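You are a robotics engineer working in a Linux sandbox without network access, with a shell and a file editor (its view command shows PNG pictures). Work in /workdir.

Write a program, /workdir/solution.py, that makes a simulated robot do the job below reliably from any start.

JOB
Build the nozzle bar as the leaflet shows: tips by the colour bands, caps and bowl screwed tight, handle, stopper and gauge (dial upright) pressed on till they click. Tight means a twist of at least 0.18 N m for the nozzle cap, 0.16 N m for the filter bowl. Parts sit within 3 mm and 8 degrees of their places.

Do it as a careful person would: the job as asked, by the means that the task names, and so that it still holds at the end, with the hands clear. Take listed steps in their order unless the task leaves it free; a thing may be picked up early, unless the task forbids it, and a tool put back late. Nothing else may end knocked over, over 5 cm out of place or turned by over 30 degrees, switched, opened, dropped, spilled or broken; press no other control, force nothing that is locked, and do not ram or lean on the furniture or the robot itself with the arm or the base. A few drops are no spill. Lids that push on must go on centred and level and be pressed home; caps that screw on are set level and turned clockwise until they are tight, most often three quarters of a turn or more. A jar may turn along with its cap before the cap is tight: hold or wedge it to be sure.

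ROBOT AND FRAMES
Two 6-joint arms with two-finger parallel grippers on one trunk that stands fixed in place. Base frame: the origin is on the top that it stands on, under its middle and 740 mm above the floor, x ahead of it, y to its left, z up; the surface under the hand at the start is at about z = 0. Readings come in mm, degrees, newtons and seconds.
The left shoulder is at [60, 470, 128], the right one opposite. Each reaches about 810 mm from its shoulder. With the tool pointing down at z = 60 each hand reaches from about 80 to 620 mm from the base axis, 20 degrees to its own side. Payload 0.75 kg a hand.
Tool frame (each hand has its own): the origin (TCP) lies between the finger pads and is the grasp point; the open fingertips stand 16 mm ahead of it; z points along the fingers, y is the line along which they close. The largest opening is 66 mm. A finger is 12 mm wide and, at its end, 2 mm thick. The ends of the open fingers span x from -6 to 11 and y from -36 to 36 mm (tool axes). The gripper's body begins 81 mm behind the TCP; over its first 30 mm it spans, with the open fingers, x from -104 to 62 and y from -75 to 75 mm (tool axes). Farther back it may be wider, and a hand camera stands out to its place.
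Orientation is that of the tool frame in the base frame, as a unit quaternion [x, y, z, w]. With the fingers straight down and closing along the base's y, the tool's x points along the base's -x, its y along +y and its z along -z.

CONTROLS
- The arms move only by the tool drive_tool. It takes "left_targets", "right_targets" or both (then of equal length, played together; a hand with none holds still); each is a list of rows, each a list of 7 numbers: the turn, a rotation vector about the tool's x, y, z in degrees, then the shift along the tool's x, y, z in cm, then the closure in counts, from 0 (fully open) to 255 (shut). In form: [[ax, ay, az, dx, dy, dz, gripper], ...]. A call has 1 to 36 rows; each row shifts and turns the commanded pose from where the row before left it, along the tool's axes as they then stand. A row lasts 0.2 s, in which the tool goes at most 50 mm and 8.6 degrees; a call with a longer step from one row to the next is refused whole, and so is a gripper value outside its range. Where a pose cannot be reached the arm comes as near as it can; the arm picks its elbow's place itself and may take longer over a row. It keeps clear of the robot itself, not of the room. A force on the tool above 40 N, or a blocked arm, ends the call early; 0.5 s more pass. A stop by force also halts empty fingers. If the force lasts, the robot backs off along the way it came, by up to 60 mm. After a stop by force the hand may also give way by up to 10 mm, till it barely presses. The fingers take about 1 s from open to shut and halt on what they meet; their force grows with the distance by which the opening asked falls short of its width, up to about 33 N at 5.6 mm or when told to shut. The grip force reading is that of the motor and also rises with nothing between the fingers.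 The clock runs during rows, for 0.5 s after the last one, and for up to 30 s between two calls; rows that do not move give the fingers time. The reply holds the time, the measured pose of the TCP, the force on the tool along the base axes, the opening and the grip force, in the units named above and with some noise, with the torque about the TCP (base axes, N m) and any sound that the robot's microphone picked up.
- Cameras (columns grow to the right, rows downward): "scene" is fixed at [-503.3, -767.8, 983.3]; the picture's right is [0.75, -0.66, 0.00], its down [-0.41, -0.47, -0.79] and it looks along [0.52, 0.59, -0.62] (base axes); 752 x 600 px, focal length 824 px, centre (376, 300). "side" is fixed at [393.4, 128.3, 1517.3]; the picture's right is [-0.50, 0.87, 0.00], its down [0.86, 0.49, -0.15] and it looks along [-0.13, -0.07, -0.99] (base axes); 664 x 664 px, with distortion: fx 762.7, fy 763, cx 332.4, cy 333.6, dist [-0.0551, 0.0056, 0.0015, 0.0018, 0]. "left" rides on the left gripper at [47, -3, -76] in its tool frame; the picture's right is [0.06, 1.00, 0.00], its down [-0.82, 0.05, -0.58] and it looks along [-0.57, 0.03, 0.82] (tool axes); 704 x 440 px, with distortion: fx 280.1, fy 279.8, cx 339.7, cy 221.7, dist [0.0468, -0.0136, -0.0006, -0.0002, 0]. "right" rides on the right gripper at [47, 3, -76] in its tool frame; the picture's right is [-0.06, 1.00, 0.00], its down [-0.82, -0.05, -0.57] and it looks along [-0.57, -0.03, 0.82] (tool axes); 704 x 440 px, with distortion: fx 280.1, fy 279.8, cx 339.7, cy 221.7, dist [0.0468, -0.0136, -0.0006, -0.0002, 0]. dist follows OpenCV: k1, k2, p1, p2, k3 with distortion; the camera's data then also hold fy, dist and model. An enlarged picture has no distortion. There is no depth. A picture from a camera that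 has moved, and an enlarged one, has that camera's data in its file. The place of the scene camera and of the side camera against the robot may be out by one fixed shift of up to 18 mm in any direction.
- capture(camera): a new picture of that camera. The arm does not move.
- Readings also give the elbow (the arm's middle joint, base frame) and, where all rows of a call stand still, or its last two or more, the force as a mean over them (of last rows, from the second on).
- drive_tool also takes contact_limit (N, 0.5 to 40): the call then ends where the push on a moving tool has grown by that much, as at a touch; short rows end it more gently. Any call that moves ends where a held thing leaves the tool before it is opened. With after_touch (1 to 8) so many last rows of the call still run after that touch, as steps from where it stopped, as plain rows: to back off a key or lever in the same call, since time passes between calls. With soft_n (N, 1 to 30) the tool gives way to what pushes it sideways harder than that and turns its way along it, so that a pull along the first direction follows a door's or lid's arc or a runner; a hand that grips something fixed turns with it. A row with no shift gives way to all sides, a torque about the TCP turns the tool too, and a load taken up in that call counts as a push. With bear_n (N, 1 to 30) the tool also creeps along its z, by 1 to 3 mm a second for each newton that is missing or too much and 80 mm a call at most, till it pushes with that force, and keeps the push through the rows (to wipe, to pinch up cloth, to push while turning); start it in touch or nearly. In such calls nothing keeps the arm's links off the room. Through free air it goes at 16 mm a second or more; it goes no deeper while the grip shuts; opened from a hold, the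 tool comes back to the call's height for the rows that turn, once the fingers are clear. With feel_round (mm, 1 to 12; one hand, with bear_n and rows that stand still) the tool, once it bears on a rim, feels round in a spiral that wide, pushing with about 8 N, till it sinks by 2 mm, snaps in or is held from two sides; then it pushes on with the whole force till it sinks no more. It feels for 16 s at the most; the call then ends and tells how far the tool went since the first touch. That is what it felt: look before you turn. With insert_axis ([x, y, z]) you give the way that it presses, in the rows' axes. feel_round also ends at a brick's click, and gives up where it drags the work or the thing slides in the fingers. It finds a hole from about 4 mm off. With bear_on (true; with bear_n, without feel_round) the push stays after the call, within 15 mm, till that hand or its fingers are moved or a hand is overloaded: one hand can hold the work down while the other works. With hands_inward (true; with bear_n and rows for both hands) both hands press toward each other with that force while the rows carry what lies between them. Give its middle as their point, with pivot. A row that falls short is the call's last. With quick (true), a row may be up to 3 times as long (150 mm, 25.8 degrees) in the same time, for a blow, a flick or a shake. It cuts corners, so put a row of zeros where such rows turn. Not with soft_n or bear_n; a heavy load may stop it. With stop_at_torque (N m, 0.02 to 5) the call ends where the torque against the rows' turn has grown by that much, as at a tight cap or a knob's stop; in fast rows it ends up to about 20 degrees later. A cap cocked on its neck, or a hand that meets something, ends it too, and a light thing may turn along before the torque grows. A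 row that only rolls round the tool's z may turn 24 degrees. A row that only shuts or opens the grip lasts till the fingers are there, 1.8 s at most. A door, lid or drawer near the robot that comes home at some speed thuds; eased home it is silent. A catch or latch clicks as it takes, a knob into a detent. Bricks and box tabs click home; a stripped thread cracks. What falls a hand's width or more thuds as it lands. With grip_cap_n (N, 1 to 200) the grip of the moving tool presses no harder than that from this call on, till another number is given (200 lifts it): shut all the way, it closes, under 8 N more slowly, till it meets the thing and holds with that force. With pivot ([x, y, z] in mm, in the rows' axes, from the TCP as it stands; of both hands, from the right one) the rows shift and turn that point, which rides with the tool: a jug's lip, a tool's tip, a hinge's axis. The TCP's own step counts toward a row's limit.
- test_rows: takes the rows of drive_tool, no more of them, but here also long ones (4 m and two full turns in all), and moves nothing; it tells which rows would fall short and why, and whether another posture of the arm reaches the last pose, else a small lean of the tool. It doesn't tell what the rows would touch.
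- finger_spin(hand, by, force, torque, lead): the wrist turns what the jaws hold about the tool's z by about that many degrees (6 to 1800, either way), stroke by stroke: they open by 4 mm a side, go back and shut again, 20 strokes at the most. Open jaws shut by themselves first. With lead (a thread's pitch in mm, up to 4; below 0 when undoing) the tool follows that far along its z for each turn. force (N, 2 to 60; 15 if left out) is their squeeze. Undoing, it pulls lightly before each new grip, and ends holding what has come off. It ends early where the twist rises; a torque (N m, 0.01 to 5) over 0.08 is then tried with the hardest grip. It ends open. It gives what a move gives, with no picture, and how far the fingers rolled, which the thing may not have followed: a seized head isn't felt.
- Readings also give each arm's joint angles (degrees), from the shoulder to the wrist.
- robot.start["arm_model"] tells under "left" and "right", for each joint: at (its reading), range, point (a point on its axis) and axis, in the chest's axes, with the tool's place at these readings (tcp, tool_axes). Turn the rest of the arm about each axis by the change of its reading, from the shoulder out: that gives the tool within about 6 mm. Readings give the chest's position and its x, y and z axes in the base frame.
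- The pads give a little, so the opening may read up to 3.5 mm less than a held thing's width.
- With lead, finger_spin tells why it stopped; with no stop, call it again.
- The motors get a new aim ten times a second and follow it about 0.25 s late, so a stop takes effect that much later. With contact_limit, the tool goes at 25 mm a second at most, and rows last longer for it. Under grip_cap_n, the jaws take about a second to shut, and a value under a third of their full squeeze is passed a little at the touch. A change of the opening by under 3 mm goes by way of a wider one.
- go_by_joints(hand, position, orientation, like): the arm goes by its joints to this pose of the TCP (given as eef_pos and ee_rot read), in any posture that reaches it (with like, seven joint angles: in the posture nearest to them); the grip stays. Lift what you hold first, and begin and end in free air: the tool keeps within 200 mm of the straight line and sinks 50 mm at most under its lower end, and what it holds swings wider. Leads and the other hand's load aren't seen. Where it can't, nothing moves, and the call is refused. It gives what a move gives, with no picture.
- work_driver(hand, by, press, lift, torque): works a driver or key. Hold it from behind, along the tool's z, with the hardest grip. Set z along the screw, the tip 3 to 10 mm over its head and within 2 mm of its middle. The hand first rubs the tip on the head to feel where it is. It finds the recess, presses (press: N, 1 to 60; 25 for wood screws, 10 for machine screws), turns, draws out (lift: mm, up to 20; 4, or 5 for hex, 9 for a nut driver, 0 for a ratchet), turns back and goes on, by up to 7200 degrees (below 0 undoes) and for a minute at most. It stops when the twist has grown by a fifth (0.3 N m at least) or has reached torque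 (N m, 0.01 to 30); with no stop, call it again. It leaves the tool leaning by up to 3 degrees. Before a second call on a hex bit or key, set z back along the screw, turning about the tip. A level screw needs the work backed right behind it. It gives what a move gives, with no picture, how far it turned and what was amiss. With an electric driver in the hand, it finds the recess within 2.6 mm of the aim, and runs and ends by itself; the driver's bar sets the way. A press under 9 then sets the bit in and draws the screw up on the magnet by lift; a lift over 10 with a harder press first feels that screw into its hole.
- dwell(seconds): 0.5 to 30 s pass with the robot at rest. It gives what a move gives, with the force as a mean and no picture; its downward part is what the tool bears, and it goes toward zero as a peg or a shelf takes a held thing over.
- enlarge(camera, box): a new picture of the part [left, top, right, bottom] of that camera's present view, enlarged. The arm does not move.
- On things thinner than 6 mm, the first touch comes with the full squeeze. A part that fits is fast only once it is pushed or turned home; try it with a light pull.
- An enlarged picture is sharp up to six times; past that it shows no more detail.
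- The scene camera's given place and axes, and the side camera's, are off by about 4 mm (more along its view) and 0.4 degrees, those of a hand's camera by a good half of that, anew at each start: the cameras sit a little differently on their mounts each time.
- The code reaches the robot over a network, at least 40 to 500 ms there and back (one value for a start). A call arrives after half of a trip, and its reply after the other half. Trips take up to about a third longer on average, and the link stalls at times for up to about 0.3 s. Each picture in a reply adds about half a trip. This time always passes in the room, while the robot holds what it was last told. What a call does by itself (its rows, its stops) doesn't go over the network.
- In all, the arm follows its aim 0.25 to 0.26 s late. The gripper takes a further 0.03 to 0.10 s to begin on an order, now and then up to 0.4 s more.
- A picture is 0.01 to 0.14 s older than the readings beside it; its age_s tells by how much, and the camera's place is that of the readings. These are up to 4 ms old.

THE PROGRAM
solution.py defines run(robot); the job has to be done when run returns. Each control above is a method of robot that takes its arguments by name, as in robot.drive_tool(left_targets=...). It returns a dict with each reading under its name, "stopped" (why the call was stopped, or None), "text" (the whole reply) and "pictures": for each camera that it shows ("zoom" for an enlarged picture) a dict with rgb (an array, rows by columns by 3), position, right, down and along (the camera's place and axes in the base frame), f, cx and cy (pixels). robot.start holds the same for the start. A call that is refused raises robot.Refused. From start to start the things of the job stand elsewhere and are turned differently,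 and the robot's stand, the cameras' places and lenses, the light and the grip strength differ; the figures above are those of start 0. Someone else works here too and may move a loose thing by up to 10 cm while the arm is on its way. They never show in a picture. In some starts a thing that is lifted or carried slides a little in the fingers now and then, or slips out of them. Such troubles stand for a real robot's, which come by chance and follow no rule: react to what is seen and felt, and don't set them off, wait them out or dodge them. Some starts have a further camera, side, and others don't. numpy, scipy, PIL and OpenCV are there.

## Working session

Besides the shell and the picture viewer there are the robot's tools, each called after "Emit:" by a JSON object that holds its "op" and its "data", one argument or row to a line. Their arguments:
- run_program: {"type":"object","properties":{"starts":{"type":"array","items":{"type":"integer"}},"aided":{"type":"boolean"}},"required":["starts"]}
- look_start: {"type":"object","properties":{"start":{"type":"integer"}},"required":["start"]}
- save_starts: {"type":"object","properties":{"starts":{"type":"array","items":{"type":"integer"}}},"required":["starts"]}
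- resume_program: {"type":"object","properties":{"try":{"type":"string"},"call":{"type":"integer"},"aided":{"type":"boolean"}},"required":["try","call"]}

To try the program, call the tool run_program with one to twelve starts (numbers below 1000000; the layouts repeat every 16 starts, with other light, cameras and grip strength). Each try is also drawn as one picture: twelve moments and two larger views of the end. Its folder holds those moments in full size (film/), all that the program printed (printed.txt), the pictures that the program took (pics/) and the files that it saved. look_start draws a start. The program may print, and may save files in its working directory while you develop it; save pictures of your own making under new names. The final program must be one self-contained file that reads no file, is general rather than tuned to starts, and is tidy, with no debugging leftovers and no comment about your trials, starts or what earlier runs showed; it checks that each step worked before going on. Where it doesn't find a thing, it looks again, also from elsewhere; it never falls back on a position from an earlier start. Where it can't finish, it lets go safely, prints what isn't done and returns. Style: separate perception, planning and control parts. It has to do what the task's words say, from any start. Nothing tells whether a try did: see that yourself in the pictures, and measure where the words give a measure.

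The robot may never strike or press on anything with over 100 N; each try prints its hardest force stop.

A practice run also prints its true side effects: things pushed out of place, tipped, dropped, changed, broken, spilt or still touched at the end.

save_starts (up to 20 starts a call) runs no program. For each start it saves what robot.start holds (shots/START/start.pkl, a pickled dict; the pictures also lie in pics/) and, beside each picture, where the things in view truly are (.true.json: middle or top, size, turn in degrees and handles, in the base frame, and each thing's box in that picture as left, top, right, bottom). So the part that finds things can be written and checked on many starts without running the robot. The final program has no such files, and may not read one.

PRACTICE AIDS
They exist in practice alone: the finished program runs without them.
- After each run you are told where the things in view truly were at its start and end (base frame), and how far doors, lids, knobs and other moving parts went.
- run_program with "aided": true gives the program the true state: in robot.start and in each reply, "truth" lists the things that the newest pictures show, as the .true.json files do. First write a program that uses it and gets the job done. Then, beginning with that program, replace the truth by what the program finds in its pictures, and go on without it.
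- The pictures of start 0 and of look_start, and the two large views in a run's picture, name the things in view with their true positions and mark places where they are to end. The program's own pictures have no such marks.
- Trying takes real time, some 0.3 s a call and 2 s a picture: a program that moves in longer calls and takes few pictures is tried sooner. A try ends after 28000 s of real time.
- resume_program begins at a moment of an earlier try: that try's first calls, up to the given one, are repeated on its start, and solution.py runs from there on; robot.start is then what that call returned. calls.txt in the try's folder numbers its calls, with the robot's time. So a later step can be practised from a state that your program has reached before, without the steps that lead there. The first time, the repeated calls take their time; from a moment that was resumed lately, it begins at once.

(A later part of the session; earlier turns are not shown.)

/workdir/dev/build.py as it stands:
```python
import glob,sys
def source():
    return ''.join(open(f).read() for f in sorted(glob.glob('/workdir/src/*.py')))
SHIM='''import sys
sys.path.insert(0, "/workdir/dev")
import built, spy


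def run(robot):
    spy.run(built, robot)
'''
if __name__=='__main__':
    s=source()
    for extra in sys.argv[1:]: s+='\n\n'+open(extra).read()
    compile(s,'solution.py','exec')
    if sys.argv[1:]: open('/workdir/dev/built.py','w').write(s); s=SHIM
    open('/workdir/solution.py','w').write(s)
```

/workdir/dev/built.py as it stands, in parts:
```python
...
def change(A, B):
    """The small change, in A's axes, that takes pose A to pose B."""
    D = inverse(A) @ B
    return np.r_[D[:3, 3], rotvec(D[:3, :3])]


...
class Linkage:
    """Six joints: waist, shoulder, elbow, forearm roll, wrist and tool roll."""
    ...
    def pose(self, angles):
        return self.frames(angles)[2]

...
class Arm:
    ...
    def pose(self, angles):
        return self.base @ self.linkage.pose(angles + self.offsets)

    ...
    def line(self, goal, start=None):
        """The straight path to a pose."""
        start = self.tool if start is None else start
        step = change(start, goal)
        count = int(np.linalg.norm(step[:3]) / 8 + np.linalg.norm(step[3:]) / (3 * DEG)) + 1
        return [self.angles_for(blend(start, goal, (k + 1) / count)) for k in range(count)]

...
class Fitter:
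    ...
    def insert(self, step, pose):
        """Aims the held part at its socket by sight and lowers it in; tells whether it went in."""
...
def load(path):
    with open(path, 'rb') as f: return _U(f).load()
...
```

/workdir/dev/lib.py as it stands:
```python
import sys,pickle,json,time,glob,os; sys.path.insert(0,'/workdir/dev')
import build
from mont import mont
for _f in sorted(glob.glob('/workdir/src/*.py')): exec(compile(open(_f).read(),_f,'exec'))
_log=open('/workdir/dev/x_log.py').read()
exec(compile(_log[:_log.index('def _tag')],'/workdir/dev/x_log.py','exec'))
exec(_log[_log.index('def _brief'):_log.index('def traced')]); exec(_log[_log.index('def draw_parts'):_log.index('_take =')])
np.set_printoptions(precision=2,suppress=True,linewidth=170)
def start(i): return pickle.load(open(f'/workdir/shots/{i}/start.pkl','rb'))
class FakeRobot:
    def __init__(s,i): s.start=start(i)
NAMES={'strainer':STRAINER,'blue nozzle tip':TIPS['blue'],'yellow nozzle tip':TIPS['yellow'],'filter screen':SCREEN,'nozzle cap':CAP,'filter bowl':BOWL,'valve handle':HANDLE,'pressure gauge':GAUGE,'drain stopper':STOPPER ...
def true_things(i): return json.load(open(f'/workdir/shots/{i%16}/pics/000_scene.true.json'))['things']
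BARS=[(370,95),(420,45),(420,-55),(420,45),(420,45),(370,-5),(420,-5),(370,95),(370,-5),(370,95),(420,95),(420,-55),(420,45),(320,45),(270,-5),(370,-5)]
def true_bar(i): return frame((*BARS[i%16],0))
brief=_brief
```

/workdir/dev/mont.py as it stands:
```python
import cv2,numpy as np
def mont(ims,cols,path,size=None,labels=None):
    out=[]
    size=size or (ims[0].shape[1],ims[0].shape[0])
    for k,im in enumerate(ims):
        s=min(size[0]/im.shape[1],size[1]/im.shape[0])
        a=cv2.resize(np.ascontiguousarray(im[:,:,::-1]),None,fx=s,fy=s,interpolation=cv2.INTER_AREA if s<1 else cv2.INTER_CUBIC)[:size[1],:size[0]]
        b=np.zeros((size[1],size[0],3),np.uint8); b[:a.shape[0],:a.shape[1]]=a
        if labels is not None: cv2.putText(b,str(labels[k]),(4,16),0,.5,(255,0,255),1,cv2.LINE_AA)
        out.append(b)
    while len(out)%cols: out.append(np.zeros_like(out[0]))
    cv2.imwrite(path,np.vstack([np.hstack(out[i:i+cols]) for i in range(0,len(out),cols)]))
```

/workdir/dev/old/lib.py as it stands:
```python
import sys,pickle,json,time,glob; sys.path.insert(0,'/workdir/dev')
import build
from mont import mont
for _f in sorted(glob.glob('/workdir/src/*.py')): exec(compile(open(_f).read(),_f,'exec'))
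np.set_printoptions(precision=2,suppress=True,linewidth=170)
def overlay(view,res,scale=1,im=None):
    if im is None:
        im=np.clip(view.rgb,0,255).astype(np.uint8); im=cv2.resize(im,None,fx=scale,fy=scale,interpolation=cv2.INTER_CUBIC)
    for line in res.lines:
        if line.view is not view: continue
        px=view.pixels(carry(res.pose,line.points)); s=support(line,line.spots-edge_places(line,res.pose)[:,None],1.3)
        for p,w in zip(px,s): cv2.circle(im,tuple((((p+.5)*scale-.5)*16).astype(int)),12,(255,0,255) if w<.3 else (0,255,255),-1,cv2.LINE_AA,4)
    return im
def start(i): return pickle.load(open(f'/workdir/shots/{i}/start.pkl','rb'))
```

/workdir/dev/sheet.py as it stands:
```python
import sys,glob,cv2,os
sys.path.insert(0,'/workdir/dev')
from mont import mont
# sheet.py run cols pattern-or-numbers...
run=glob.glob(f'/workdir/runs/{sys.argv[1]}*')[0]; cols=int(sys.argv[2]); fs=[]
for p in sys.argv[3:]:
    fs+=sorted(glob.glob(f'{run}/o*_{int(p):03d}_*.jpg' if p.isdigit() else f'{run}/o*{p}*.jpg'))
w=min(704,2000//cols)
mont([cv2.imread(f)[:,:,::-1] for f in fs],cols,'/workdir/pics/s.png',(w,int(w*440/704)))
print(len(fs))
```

Emit:
{"op": "run_program", "data": {
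  "starts": [0,5,1,3]
}}

```text
start 0: the program ran to its end; ended at 199 s after 151 calls; force stops 0; side effects: none; picture: runs/021_start0/film.png
truly, at the start (base frame, mm): strainer middle [107.0, 161.0, 16.0], turned 35.0 degrees; strainer middle [453.0, 75.0, 16.0], turned 58.0 degrees; strainer middle [138.0, 17.0, 16.0], turned 44.0 degrees; strainer middle [268.0, -390.0, 16.0], turned 162.0 degrees; blue nozzle tip middle [310.0, 233.0, 13.0], turned 104.0 degrees; blue nozzle tip middle [298.0, -90.0, 13.0], turned -14.0 degrees; yellow nozzle tip middle [318.0, 185.0, 13.0], turned 144.0 degrees; yellow nozzle tip middle [185.0, 16.0, 13.0], turned -104.0 degrees; filter screen middle [446.0, 262.0, 29.0], turned -154.0 degrees; nozzle cap middle [219.0, 457.0, 12.0], turned -47.0 degrees; nozzle cap middle [313.0, 363.0, 12.0], turned -160.0 degrees; nozzle cap middle [297.0, -269.0, 12.0], turned 55.0 degrees; nozzle cap middle [147.0, -261.0, 12.0], turned -154.0 degrees; filter bowl middle [405.0, 519.0, 30.0], turned -80.0 degrees; valve handle middle [415.0, -152.0, 8.0], turned 41.0 degrees; pressure gauge middle [323.0, 50.0, 20.0], turned -85.0 degrees
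truly, at the end (base frame, mm): strainer middle [107.0, 161.0, 16.0], turned 35.0 degrees; strainer middle [453.0, 75.0, 16.0], turned 58.0 degrees; strainer middle [138.0, 17.0, 16.0], turned 44.0 degrees; strainer middle [268.0, -390.0, 16.0], turned 162.0 degrees; blue nozzle tip middle [310.0, 233.0, 13.0], turned 104.0 degrees; blue nozzle tip middle [298.0, -90.0, 13.0], turned -14.0 degrees; yellow nozzle tip middle [318.0, 185.0, 13.0], turned 144.0 degrees; yellow nozzle tip middle [185.0, 16.0, 13.0], turned -104.0 degrees; filter screen middle [446.0, 262.0, 29.0], turned -154.0 degrees; nozzle cap middle [219.0, 457.0, 12.0], turned -47.0 degrees; nozzle cap middle [313.0, 363.0, 12.0], turned -160.0 degrees; nozzle cap middle [297.0, -269.0, 12.0], turned 55.0 degrees; nozzle cap middle [147.0, -261.0, 12.0], turned -154.0 degrees; filter bowl middle [405.0, 519.0, 30.0], turned -80.0 degrees; valve handle middle [415.0, -152.0, 8.0], turned 41.0 degrees; pressure gauge middle [323.0, 50.0, 20.0], turned -85.0 degrees
03:09:24 real 113 cpu 0 {'drive_tool': '151 113s sim 198'}

start 5: the program ran to its end; ended at 174 s after 151 calls; force stops 0; side effects: none; picture: runs/021_start5/film.png
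truly, at the start (base frame, mm): strainer middle [154.0, 159.0, 16.0], turned 98.0 degrees; strainer middle [327.0, 317.0, 16.0], turned -120.0 degrees; strainer middle [186.0, -163.0, 16.0], turned 49.0 degrees; strainer middle [410.0, 10.0, 16.0], turned -6.0 degrees; blue nozzle tip middle [201.0, 180.0, 13.0], turned 101.0 degrees; blue nozzle tip middle [286.0, -148.0, 13.0], turned -12.0 degrees; yellow nozzle tip middle [203.0, 90.0, 13.0], turned -61.0 degrees; yellow nozzle tip middle [179.0, -120.0, 13.0], turned -126.0 degrees; filter screen middle [418.0, 105.0, 29.0], turned 166.0 degrees; nozzle cap middle [67.0, 255.0, 12.0], turned -31.0 degrees; nozzle cap middle [197.0, 357.0, 12.0], turned -28.0 degrees; nozzle cap middle [113.0, -182.0, 12.0], turned -66.0 degrees; nozzle cap middle [389.0, -443.0, 12.0], turned -144.0 degrees; filter bowl middle [475.0, 425.0, 30.0], turned -1.0 degrees; valve handle middle [367.0, -323.0, 8.0], turned 127.0 degrees; pressure gauge middle [245.0, 5.0, 26.0], turned -90.0 degrees
truly, at the end (base frame, mm): strainer middle [154.0, 159.0, 16.0], turned 98.0 degrees; strainer middle [327.0, 317.0, 16.0], turned -120.0 degrees; strainer middle [186.0, -163.0, 16.0], turned 49.0 degrees; strainer middle [410.0, 10.0, 16.0], turned -6.0 degrees; blue nozzle tip middle [201.0, 180.0, 13.0], turned 101.0 degrees; blue nozzle tip middle [286.0, -148.0, 13.0], turned -12.0 degrees; yellow nozzle tip middle [203.0, 90.0, 13.0], turned -61.0 degrees; yellow nozzle tip middle [179.0, -120.0, 13.0], turned -126.0 degrees; filter screen middle [418.0, 105.0, 29.0], turned 166.0 degrees; nozzle cap middle [67.0, 255.0, 12.0], turned -31.0 degrees; nozzle cap middle [197.0, 357.0, 12.0], turned -28.0 degrees; nozzle cap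 middle [113.0, -182.0, 12.0], turned -66.0 degrees; nozzle cap middle [389.0, -443.0, 12.0], turned -144.0 degrees; filter bowl middle [475.0, 425.0, 30.0], turned -1.0 degrees; valve handle middle [367.0, -323.0, 8.0], turned 127.0 degrees; pressure gauge middle [245.0, 5.0, 26.0], turned -90.0 degrees
03:09:23 real 106 cpu 0 {'drive_tool': '151 106s sim 174'}

start 1: the program ran to its end; ended at 179 s after 151 calls; force stops 0; side effects: none; picture: runs/021_start1/film.png
truly, at the start (base frame, mm): strainer middle [129.0, 112.0, 16.0], turned 7.0 degrees; strainer middle [209.0, 145.0, 16.0], turned 136.0 degrees; strainer middle [369.0, 68.0, 16.0], turned 86.0 degrees; strainer middle [135.0, -316.0, 16.0], turned -153.0 degrees; blue nozzle tip middle [220.0, 249.0, 13.0], turned -84.0 degrees; blue nozzle tip middle [256.0, -114.0, 13.0], turned 144.0 degrees; yellow nozzle tip middle [341.0, 220.0, 13.0], turned -10.0 degrees; yellow nozzle tip middle [346.0, -39.0, 13.0], turned 173.0 degrees; filter screen middle [432.0, 523.0, 29.0], turned 138.0 degrees; nozzle cap middle [452.0, 350.0, 12.0], turned -76.0 degrees; nozzle cap middle [447.0, 444.0, 12.0], turned -46.0 degrees; nozzle cap middle [207.0, -201.0, 12.0], turned 132.0 degrees; nozzle cap middle [190.0, -316.0, 12.0], turned -12.0 degrees; filter bowl middle [601.0, 341.0, 30.0], turned -142.0 degrees; valve handle middle [342.0, -284.0, 8.0], turned -170.0 degrees; pressure gauge middle [203.0, 70.0, 20.0], turned 105.0 degrees
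truly, at the end (base frame, mm): strainer middle [129.0, 112.0, 16.0], turned 7.0 degrees; strainer middle [209.0, 145.0, 16.0], turned 136.0 degrees; strainer middle [369.0, 68.0, 16.0], turned 86.0 degrees; strainer middle [135.0, -316.0, 16.0], turned -153.0 degrees; blue nozzle tip middle [220.0, 249.0, 13.0], turned -84.0 degrees; blue nozzle tip middle [256.0, -114.0, 13.0], turned 144.0 degrees; yellow nozzle tip middle [341.0, 220.0, 13.0], turned -10.0 degrees; yellow nozzle tip middle [346.0, -39.0, 13.0], turned 173.0 degrees; filter screen middle [432.0, 523.0, 29.0], turned 138.0 degrees; nozzle cap middle [452.0, 350.0, 12.0], turned -76.0 degrees; nozzle cap middle [447.0, 444.0, 12.0], turned -46.0 degrees; nozzle cap middle [207.0, -201.0, 12.0], turned 132.0 degrees; nozzle cap middle [190.0, -316.0, 12.0], turned -12.0 degrees; filter bowl middle [601.0, 341.0, 30.0], turned -142.0 degrees; valve handle middle [342.0, -284.0, 8.0], turned -170.0 degrees; pressure gauge middle [203.0, 70.0, 20.0], turned 105.0 degrees
03:09:23 real 109 cpu 0 {'drive_tool': '151 109s sim 179'}

start 3: the program ran to its end; ended at 166 s after 151 calls; force stops 0; side effects: none; picture: runs/021_start3/film.png
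truly, at the start (base frame, mm): strainer middle [307.0, 353.0, 16.0], turned 177.0 degrees; strainer middle [382.0, 153.0, 16.0], turned 116.0 degrees; strainer middle [583.0, -207.0, 16.0], turned -3.0 degrees; strainer middle [464.0, -53.0, 16.0], turned 4.0 degrees; blue nozzle tip middle [235.0, 193.0, 13.0], turned -173.0 degrees; blue nozzle tip middle [239.0, -68.0, 13.0], turned 138.0 degrees; yellow nozzle tip middle [333.0, 161.0, 13.0], turned 21.0 degrees; yellow nozzle tip middle [365.0, -27.0, 13.0], turned -55.0 degrees; filter screen middle [492.0, 213.0, 29.0], turned 2.0 degrees; nozzle cap middle [114.0, 349.0, 12.0], turned -75.0 degrees; nozzle cap middle [346.0, 494.0, 12.0], turned 66.0 degrees; nozzle cap middle [306.0, -271.0, 12.0], turned -6.0 degrees; nozzle cap middle [301.0, -331.0, 12.0], turned 6.0 degrees; filter bowl middle [540.0, 459.0, 30.0], turned -105.0 degrees; valve handle middle [537.0, -298.0, 8.0], turned -68.0 degrees; pressure gauge middle [380.0, 27.0, 20.0], turned -1.0 degrees
truly, at the end (base frame, mm): strainer middle [307.0, 353.0, 16.0], turned 177.0 degrees; strainer middle [382.0, 153.0, 16.0], turned 116.0 degrees; strainer middle [583.0, -207.0, 16.0], turned -3.0 degrees; strainer middle [464.0, -53.0, 16.0], turned 4.0 degrees; blue nozzle tip middle [235.0, 193.0, 13.0], turned -173.0 degrees; blue nozzle tip middle [239.0, -68.0, 13.0], turned 138.0 degrees; yellow nozzle tip middle [333.0, 161.0, 13.0], turned 21.0 degrees; yellow nozzle tip middle [365.0, -27.0, 13.0], turned -55.0 degrees; filter screen middle [492.0, 213.0, 29.0], turned 2.0 degrees; nozzle cap middle [114.0, 349.0, 12.0], turned -75.0 degrees; nozzle cap middle [346.0, 494.0, 12.0], turned 66.0 degrees; nozzle cap middle [306.0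, -271.0, 12.0], turned -6.0 degrees; nozzle cap middle [301.0, -331.0, 12.0], turned 6.0 degrees; filter bowl middle [540.0, 459.0, 30.0], turned -105.0 degrees; valve handle middle [537.0, -298.0, 8.0], turned -68.0 degrees; pressure gauge middle [380.0, 27.0, 20.0], turned -1.0 degrees
03:09:23 real 100 cpu 0 {'drive_tool': '151 100s sim 166'}
```

```bash
cd /workdir; cat > /tmp/a.py <<'E'
import numpy as np,cv2
DEG=np.pi/180
W,H=330,300
im=np.full((H*3,W*6,3),255,np.uint8)
cols={0:(255,0,0),5:(0,0,255),1:(0,160,0),3:(0,0,0)}
for s,c in cols.items():
    d=np.load(f'/workdir/runs/021_start{s}/stairs.npy').reshape(3,50,15)
    for i in range(3):
        for j in range(6):
            c0=d[i,1,j]; x=(d[i,:,j]-c0)/DEG; y=(d[i,:,6+j]-c0)/DEG; sc=45 if j in(1,2) else 80
            P=np.c_[W*j+W/2+x*sc,H*i+H/2-y*sc]
            cv2.line(im,(int(W*j+W/2-140),int(H*i+H/2+140)),(int(W*j+W/2+140),int(H*i+H/2-140)),(200,200,200),1)
            cv2.polylines(im,[(P[:42]*16).astype(np.int32)],False,c,1,cv2.LINE_AA,4)
            for p in P[[0,42,43,44,45,46,47,48,49]]: cv2.circle(im,tuple(int(v) for v in p),2,c,-1)
            cv2.putText(im,f'j{j+1} 1deg={sc}px',(W*j+5,H*i+15),0,.5,(0,0,0),1)
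cv2.imwrite('/workdir/pics/s.png',im)
E
python3 /tmp/a.py
```

```text
(no output)
```

View /workdir/pics/s.png

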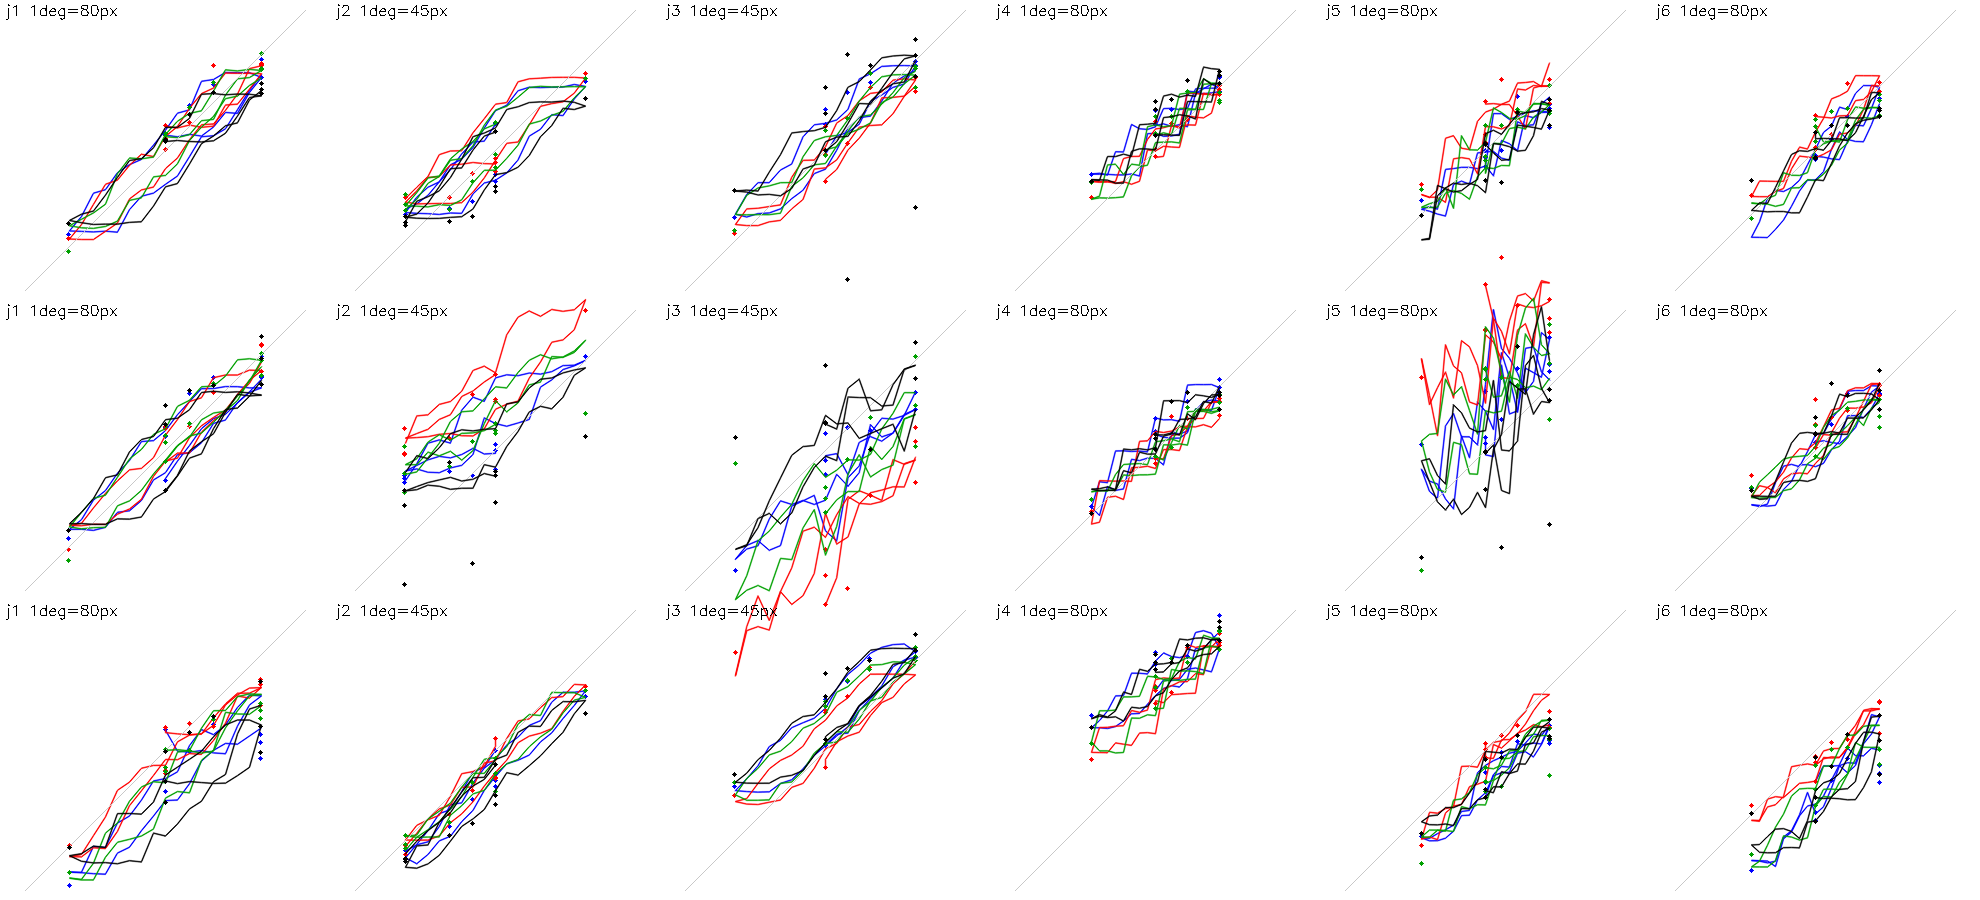

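```bash
cd /workdir; cat > /tmp/a.py <<'E'
import sys; sys.path.insert(0,'/workdir/dev')
from lib import *
L=Linkage((60,-470,128),False)
for i in range(3):
  for s in (0,5,1,3):
    d=np.load(f'/workdir/runs/021_start{s}/stairs.npy').reshape(3,50,15)[i]
    lag=(d[:,:6]-d[:,6:12])/DEG
    dn,up=lag[17:26].mean(0),lag[33:42].mean(0)
    sg=np.array([1,-1,1,1,1,1])
    print(i,s,'f',(up-dn)/2*sg,'g',(up+dn)/2,'sd',np.sqrt((lag[17:26].var(0)+lag[33:42].var(0))/2))
d=np.load(f'/workdir/runs/021_start5/stairs.npy').reshape(3,50,15)[1]
for r in d[[*range(0,50,2),43,45,47,49]]:
    A,B=L.pose(r[:6]),L.pose(r[6:12]); print(r[[1,2,4]]/DEG,(r[:6]-r[6:12])[[1,2,4]]/DEG,A[:3,3]-B[:3,3],change(A,B)[3:]/DEG,r[12:])
E
python3 /tmp/a.py
```

```text
0 0 f [0.32 0.62 0.41 0.17 0.1  0.1 ] g [ 0.06 -0.02 -0.25 -0.26  0.08  0.21] sd [0.07 0.11 0.13 0.12 0.13 0.11]
0 5 f [0.19 0.6  0.32 0.17 0.08 0.14] g [-0.01 -0.35  0.17 -0.07 -0.28 -0.04] sd [0.08 0.13 0.17 0.1  0.16 0.09]
0 1 f [0.21 0.58 0.3  0.09 0.13 0.15] g [ 0.01 -0.14 -0.13 -0.13  0.06  0.16] sd [0.08 0.12 0.16 0.13 0.19 0.09]
0 3 f [0.35 0.64 0.42 0.14 0.08 0.19] g [ 0.11  0.11 -0.41 -0.26  0.2   0.11] sd [0.06 0.14 0.17 0.11 0.19 0.09]
1 0 f [0.29 0.63 0.09 0.18 0.   0.12] g [ 0.01 -0.86  0.87 -0.09 -0.47  0.03] sd [0.06 0.18 0.36 0.12 0.31 0.09]
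1 5 f [0.18 0.61 0.06 0.19 0.06 0.09] g [ 0.   -1.56  2.07  0.05 -1.22 -0.07] sd [0.06 0.2  0.42 0.13 0.36 0.08]
1 1 f [ 0.22  0.4  -0.39  0.15  0.33  0.17] g [-0.06 -1.04  1.13  0.02 -0.65 -0.03] sd [0.06 0.16 0.28 0.11 0.28 0.09]
1 3 f [0.37 0.66 0.1  0.1  0.1  0.17] g [ 0.02 -0.5   0.39 -0.1  -0.39 -0.06] sd [0.07 0.27 0.54 0.1  0.4  0.12]
2 0 f [ 0.19  0.21  0.49  0.24  0.07 -0.04] g [ 0.54  0.52 -0.65 -0.88  0.46  0.64] sd [0.1  0.12 0.11 0.08 0.11 0.12]
2 5 f [0.14 0.2  0.4  0.15 0.07 0.03] g [ 0.21  0.33 -0.33 -0.65  0.19  0.21] sd [0.12 0.11 0.08 0.13 0.13 0.1 ]
2 1 f [0.12 0.24 0.45 0.22 0.1  0.1 ] g [ 0.46  0.43 -0.54 -0.79  0.42  0.56] sd [0.14 0.1  0.09 0.11 0.09 0.13]
2 3 f [0.29 0.37 0.55 0.24 0.16 0.05] g [ 0.62  0.62 -0.68 -0.86  0.38  0.64] sd [0.17 0.1  0.09 0.07 0.1  0.2 ]
[ 46.  30. 103.] [-1.68  3.43 -2.07] [-2.19  0.19 -1.17] [0.   0.34 0.2 ] [-4.9 -5.1 -1.7]
[ 45.75  30.25 103.1 ] [-1.77  3.08 -1.54] [-3.48 -0.33  1.4 ] [0.12 0.28 0.33] [3.  3.3 1.3]
[ 45.25  30.75 103.3 ] [-1.95  1.65 -0.6 ] [-3.7  -0.61 10.34] [-0.17  0.89  0.17] [5.9 4.8 1.1]
[ 44.75  31.25 103.5 ] [-1.94  2.36 -1.08] [-4.06 -0.29  6.55] [-0.09  0.66  0.2 ] [3.7 4.6 1.8]
[ 44.25  31.75 103.7 ] [-2.13  2.06 -1.4 ] [-2.33  0.3   9.78] [-0.32  1.43  0.32] [-1.7 -1.3 -1.9]
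[ 44.25  31.75 103.7 ] [-2.04  2.04 -1.42] [-1.25 -0.35  9.  ] [-0.31  1.38  0.21] [-0.3 -0.1 -0.9]
[ 44.75  31.25 103.5 ] [-1.61  2.39 -1.46] [ 0.58 -2.16  3.25] [-0.19  0.66  0.08] [-2.4 -1.6 -0.9]
[ 45.25  30.75 103.3 ] [-1.08  1.93 -1.32] [ 1.28 -1.54  0.54] [-0.13  0.45  0.02] [-0.5 -1.1  0.2]
[ 45.75  30.25 103.1 ] [-0.73  1.68 -1.26] [ 2.2  -1.55 -1.51] [-0.21  0.26 -0.07] [-4.8 -4.2 -1.3]
[ 46.25  29.75 102.9 ] [-0.78  1.46 -0.67] [ 0.14 -1.9   0.07] [-0.2  -0.07  0.  ] [2.2 3.1 2.2]
[ 46.75  29.25 102.7 ] [-0.85  1.86 -1.27] [ 1.22 -1.23 -1.19] [-0.    0.28  0.02] [-5.3 -3.5 -1.3]
[ 47.25  28.75 102.5 ] [-1.15  2.53 -1.82] [ 2.02 -1.46 -1.63] [-0.25  0.39 -0.12] [-3.1 -4.  -0.4]
[ 47.75  28.25 102.3 ] [-0.93  2.16 -1.39] [ 1.63 -1.89 -1.94] [-0.35  0.05  0.06] [-4.2 -4.2 -0.7]
[ 47.75  28.25 102.3 ] [-1.38  2.25 -1.27] [-0.47 -1.16  1.93] [0.06 0.43 0.09] [2.9 2.5 1.9]
[ 47.25  28.75 102.5 ] [-1.88  2.74 -1.48] [-2.66 -0.11  4.34] [-0.12  0.62  0.17] [-0.5  0.5 -0.4]
[ 46.75  29.25 102.7 ] [-2.35  2.67 -1.67] [-2.7   0.59  9.18] [-0.48  1.27  0.27] [-0.3 -0.7 -0.9]
[ 46.25  29.75 102.9 ] [-2.32  2.48 -1.16] [-3.3  -0.81  9.78] [-0.2   0.98  0.01] [3.8 3.6 0.1]
[ 45.75  30.25 103.1 ] [-2.12  2.33 -1.55] [-2.72  0.92  8.57] [-0.31  1.31  0.1 ] [-0.2 -0.1 -1.2]
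[ 45.25  30.75 103.3 ] [-2.07  1.94 -0.91] [-3.42 -0.39  9.96] [-0.02  1.07  0.32] [5.2 6.5 1.4]
[ 44.75  31.25 103.5 ] [-2.27  2.13 -1.3 ] [-3.46  0.58 10.9 ] [-0.22  1.44  0.32] [2.1 2.3 0.3]
[ 44.25  31.75 103.7 ] [-2.52  2.56 -1.11] [-4.93 -0.65 11.02] [0.08 1.13 0.21] [2.9 3.4 0.5]
[ 45.   31.  103.4] [-1.26  2.01 -1.4 ] [ 0.54 -1.    1.87] [-0.18  0.63 -0.02] [-2.8 -4.  -1.6]
[ 46.  30. 103.] [-1.09  2.21 -1.5 ] [ 1.85 -1.93 -0.76] [-0.13  0.36  0.36] [-4.4 -4.5 -1.6]
[ 48.   28.  102.2] [-1.1  2.5 -1.7] [-0.22  0.14 -1.96] [-0.12  0.28  0.53] [-3.8 -3.5 -1.7]
[ 45.5  30.5 103.2] [-1.72  3.58 -2.2 ] [-0.22 -1.38 -1.62] [-0.3   0.27  0.14] [-3.6 -4.3 -1.9]
[ 44.   32.  103.8] [-1.9   1.5  -0.67] [-3.61 -0.19 10.41] [-0.12  1.08  0.27] [4.6 5.6 0.9]
[ 44.   32.  103.8] [-1.93  1.82 -0.85] [-1.74 -1.84  9.11] [ 0.08  1.02 -0.  ] [2.4 2.9 0.9]
[ 44.   32.  103.8] [-2.48  2.71 -1.09] [-2.07 -3.52  9.88] [-0.09  0.87 -0.2 ] [4.4 5.7 1.5]
[ 46.  30. 103.] [-1.13  2.79 -1.49] [ 0.76 -2.7  -3.31] [ 0.2  -0.12  0.06] [ 0.1 -0.3  0. ]
```

```bash
cd /workdir; python3 dev/sheet.py 017_start5 3 553 555 557 559 561; grep -E "spin|ADVANCE filter bowl" runs/017_start0/log.txt | cut -c1-150 | tail -9; grep -E "spin|ADVANCE filter bowl" runs/017_start5/log.txt | cut -c1-150 | tail -4
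```

```text
5
[623 1381]  spin F [-1.1  0.6 -0.8] z 91.3 open 47.5   720.00 
[624 1420]  spin F [ 0.6 -0.8 -0.3] z 88.5 open 47.5  the twist at the wrist rose to the torque asked for 324.00 
[756 1679]  spin F [ 4.  -4.  -0.7] z 81.2 open 65.9   460.00 
[757 1752]  spin F [ 1.9 -2.9  0.1] z 74.5 open 65.9   423.00 
[758 1811]  spin F [-0.8  1.3  0.2] z 68.7 open 65.9  the twist at the wrist rose to the torque asked for 206.00 
[789 1873] ==== ADVANCE filter bowl setbacks 0
[817 1918] ==== ADVANCE filter bowl setbacks 0
[827 1991]  spin F [ 1.3 -1.9  0.2] z 104.6 open 65.9   720.00 
[828 2046]  spin F [ 0.3  0.  -0.7] z 103.1 open 65.9  the twist at the wrist rose to the torque asked for 372.00 
[715 1790] ==== ADVANCE filter bowl setbacks 0
[747 1832] ==== ADVANCE filter bowl setbacks 0
[755 1887]  spin F [-0.5  0.9  0.4] z 108.4 open 66.1   720.00 
[756 1926]  spin F [ 1.   0.1 -1.2] z 107.4 open 65.5  the twist at the wrist rose to the torque asked for 334.00 
```

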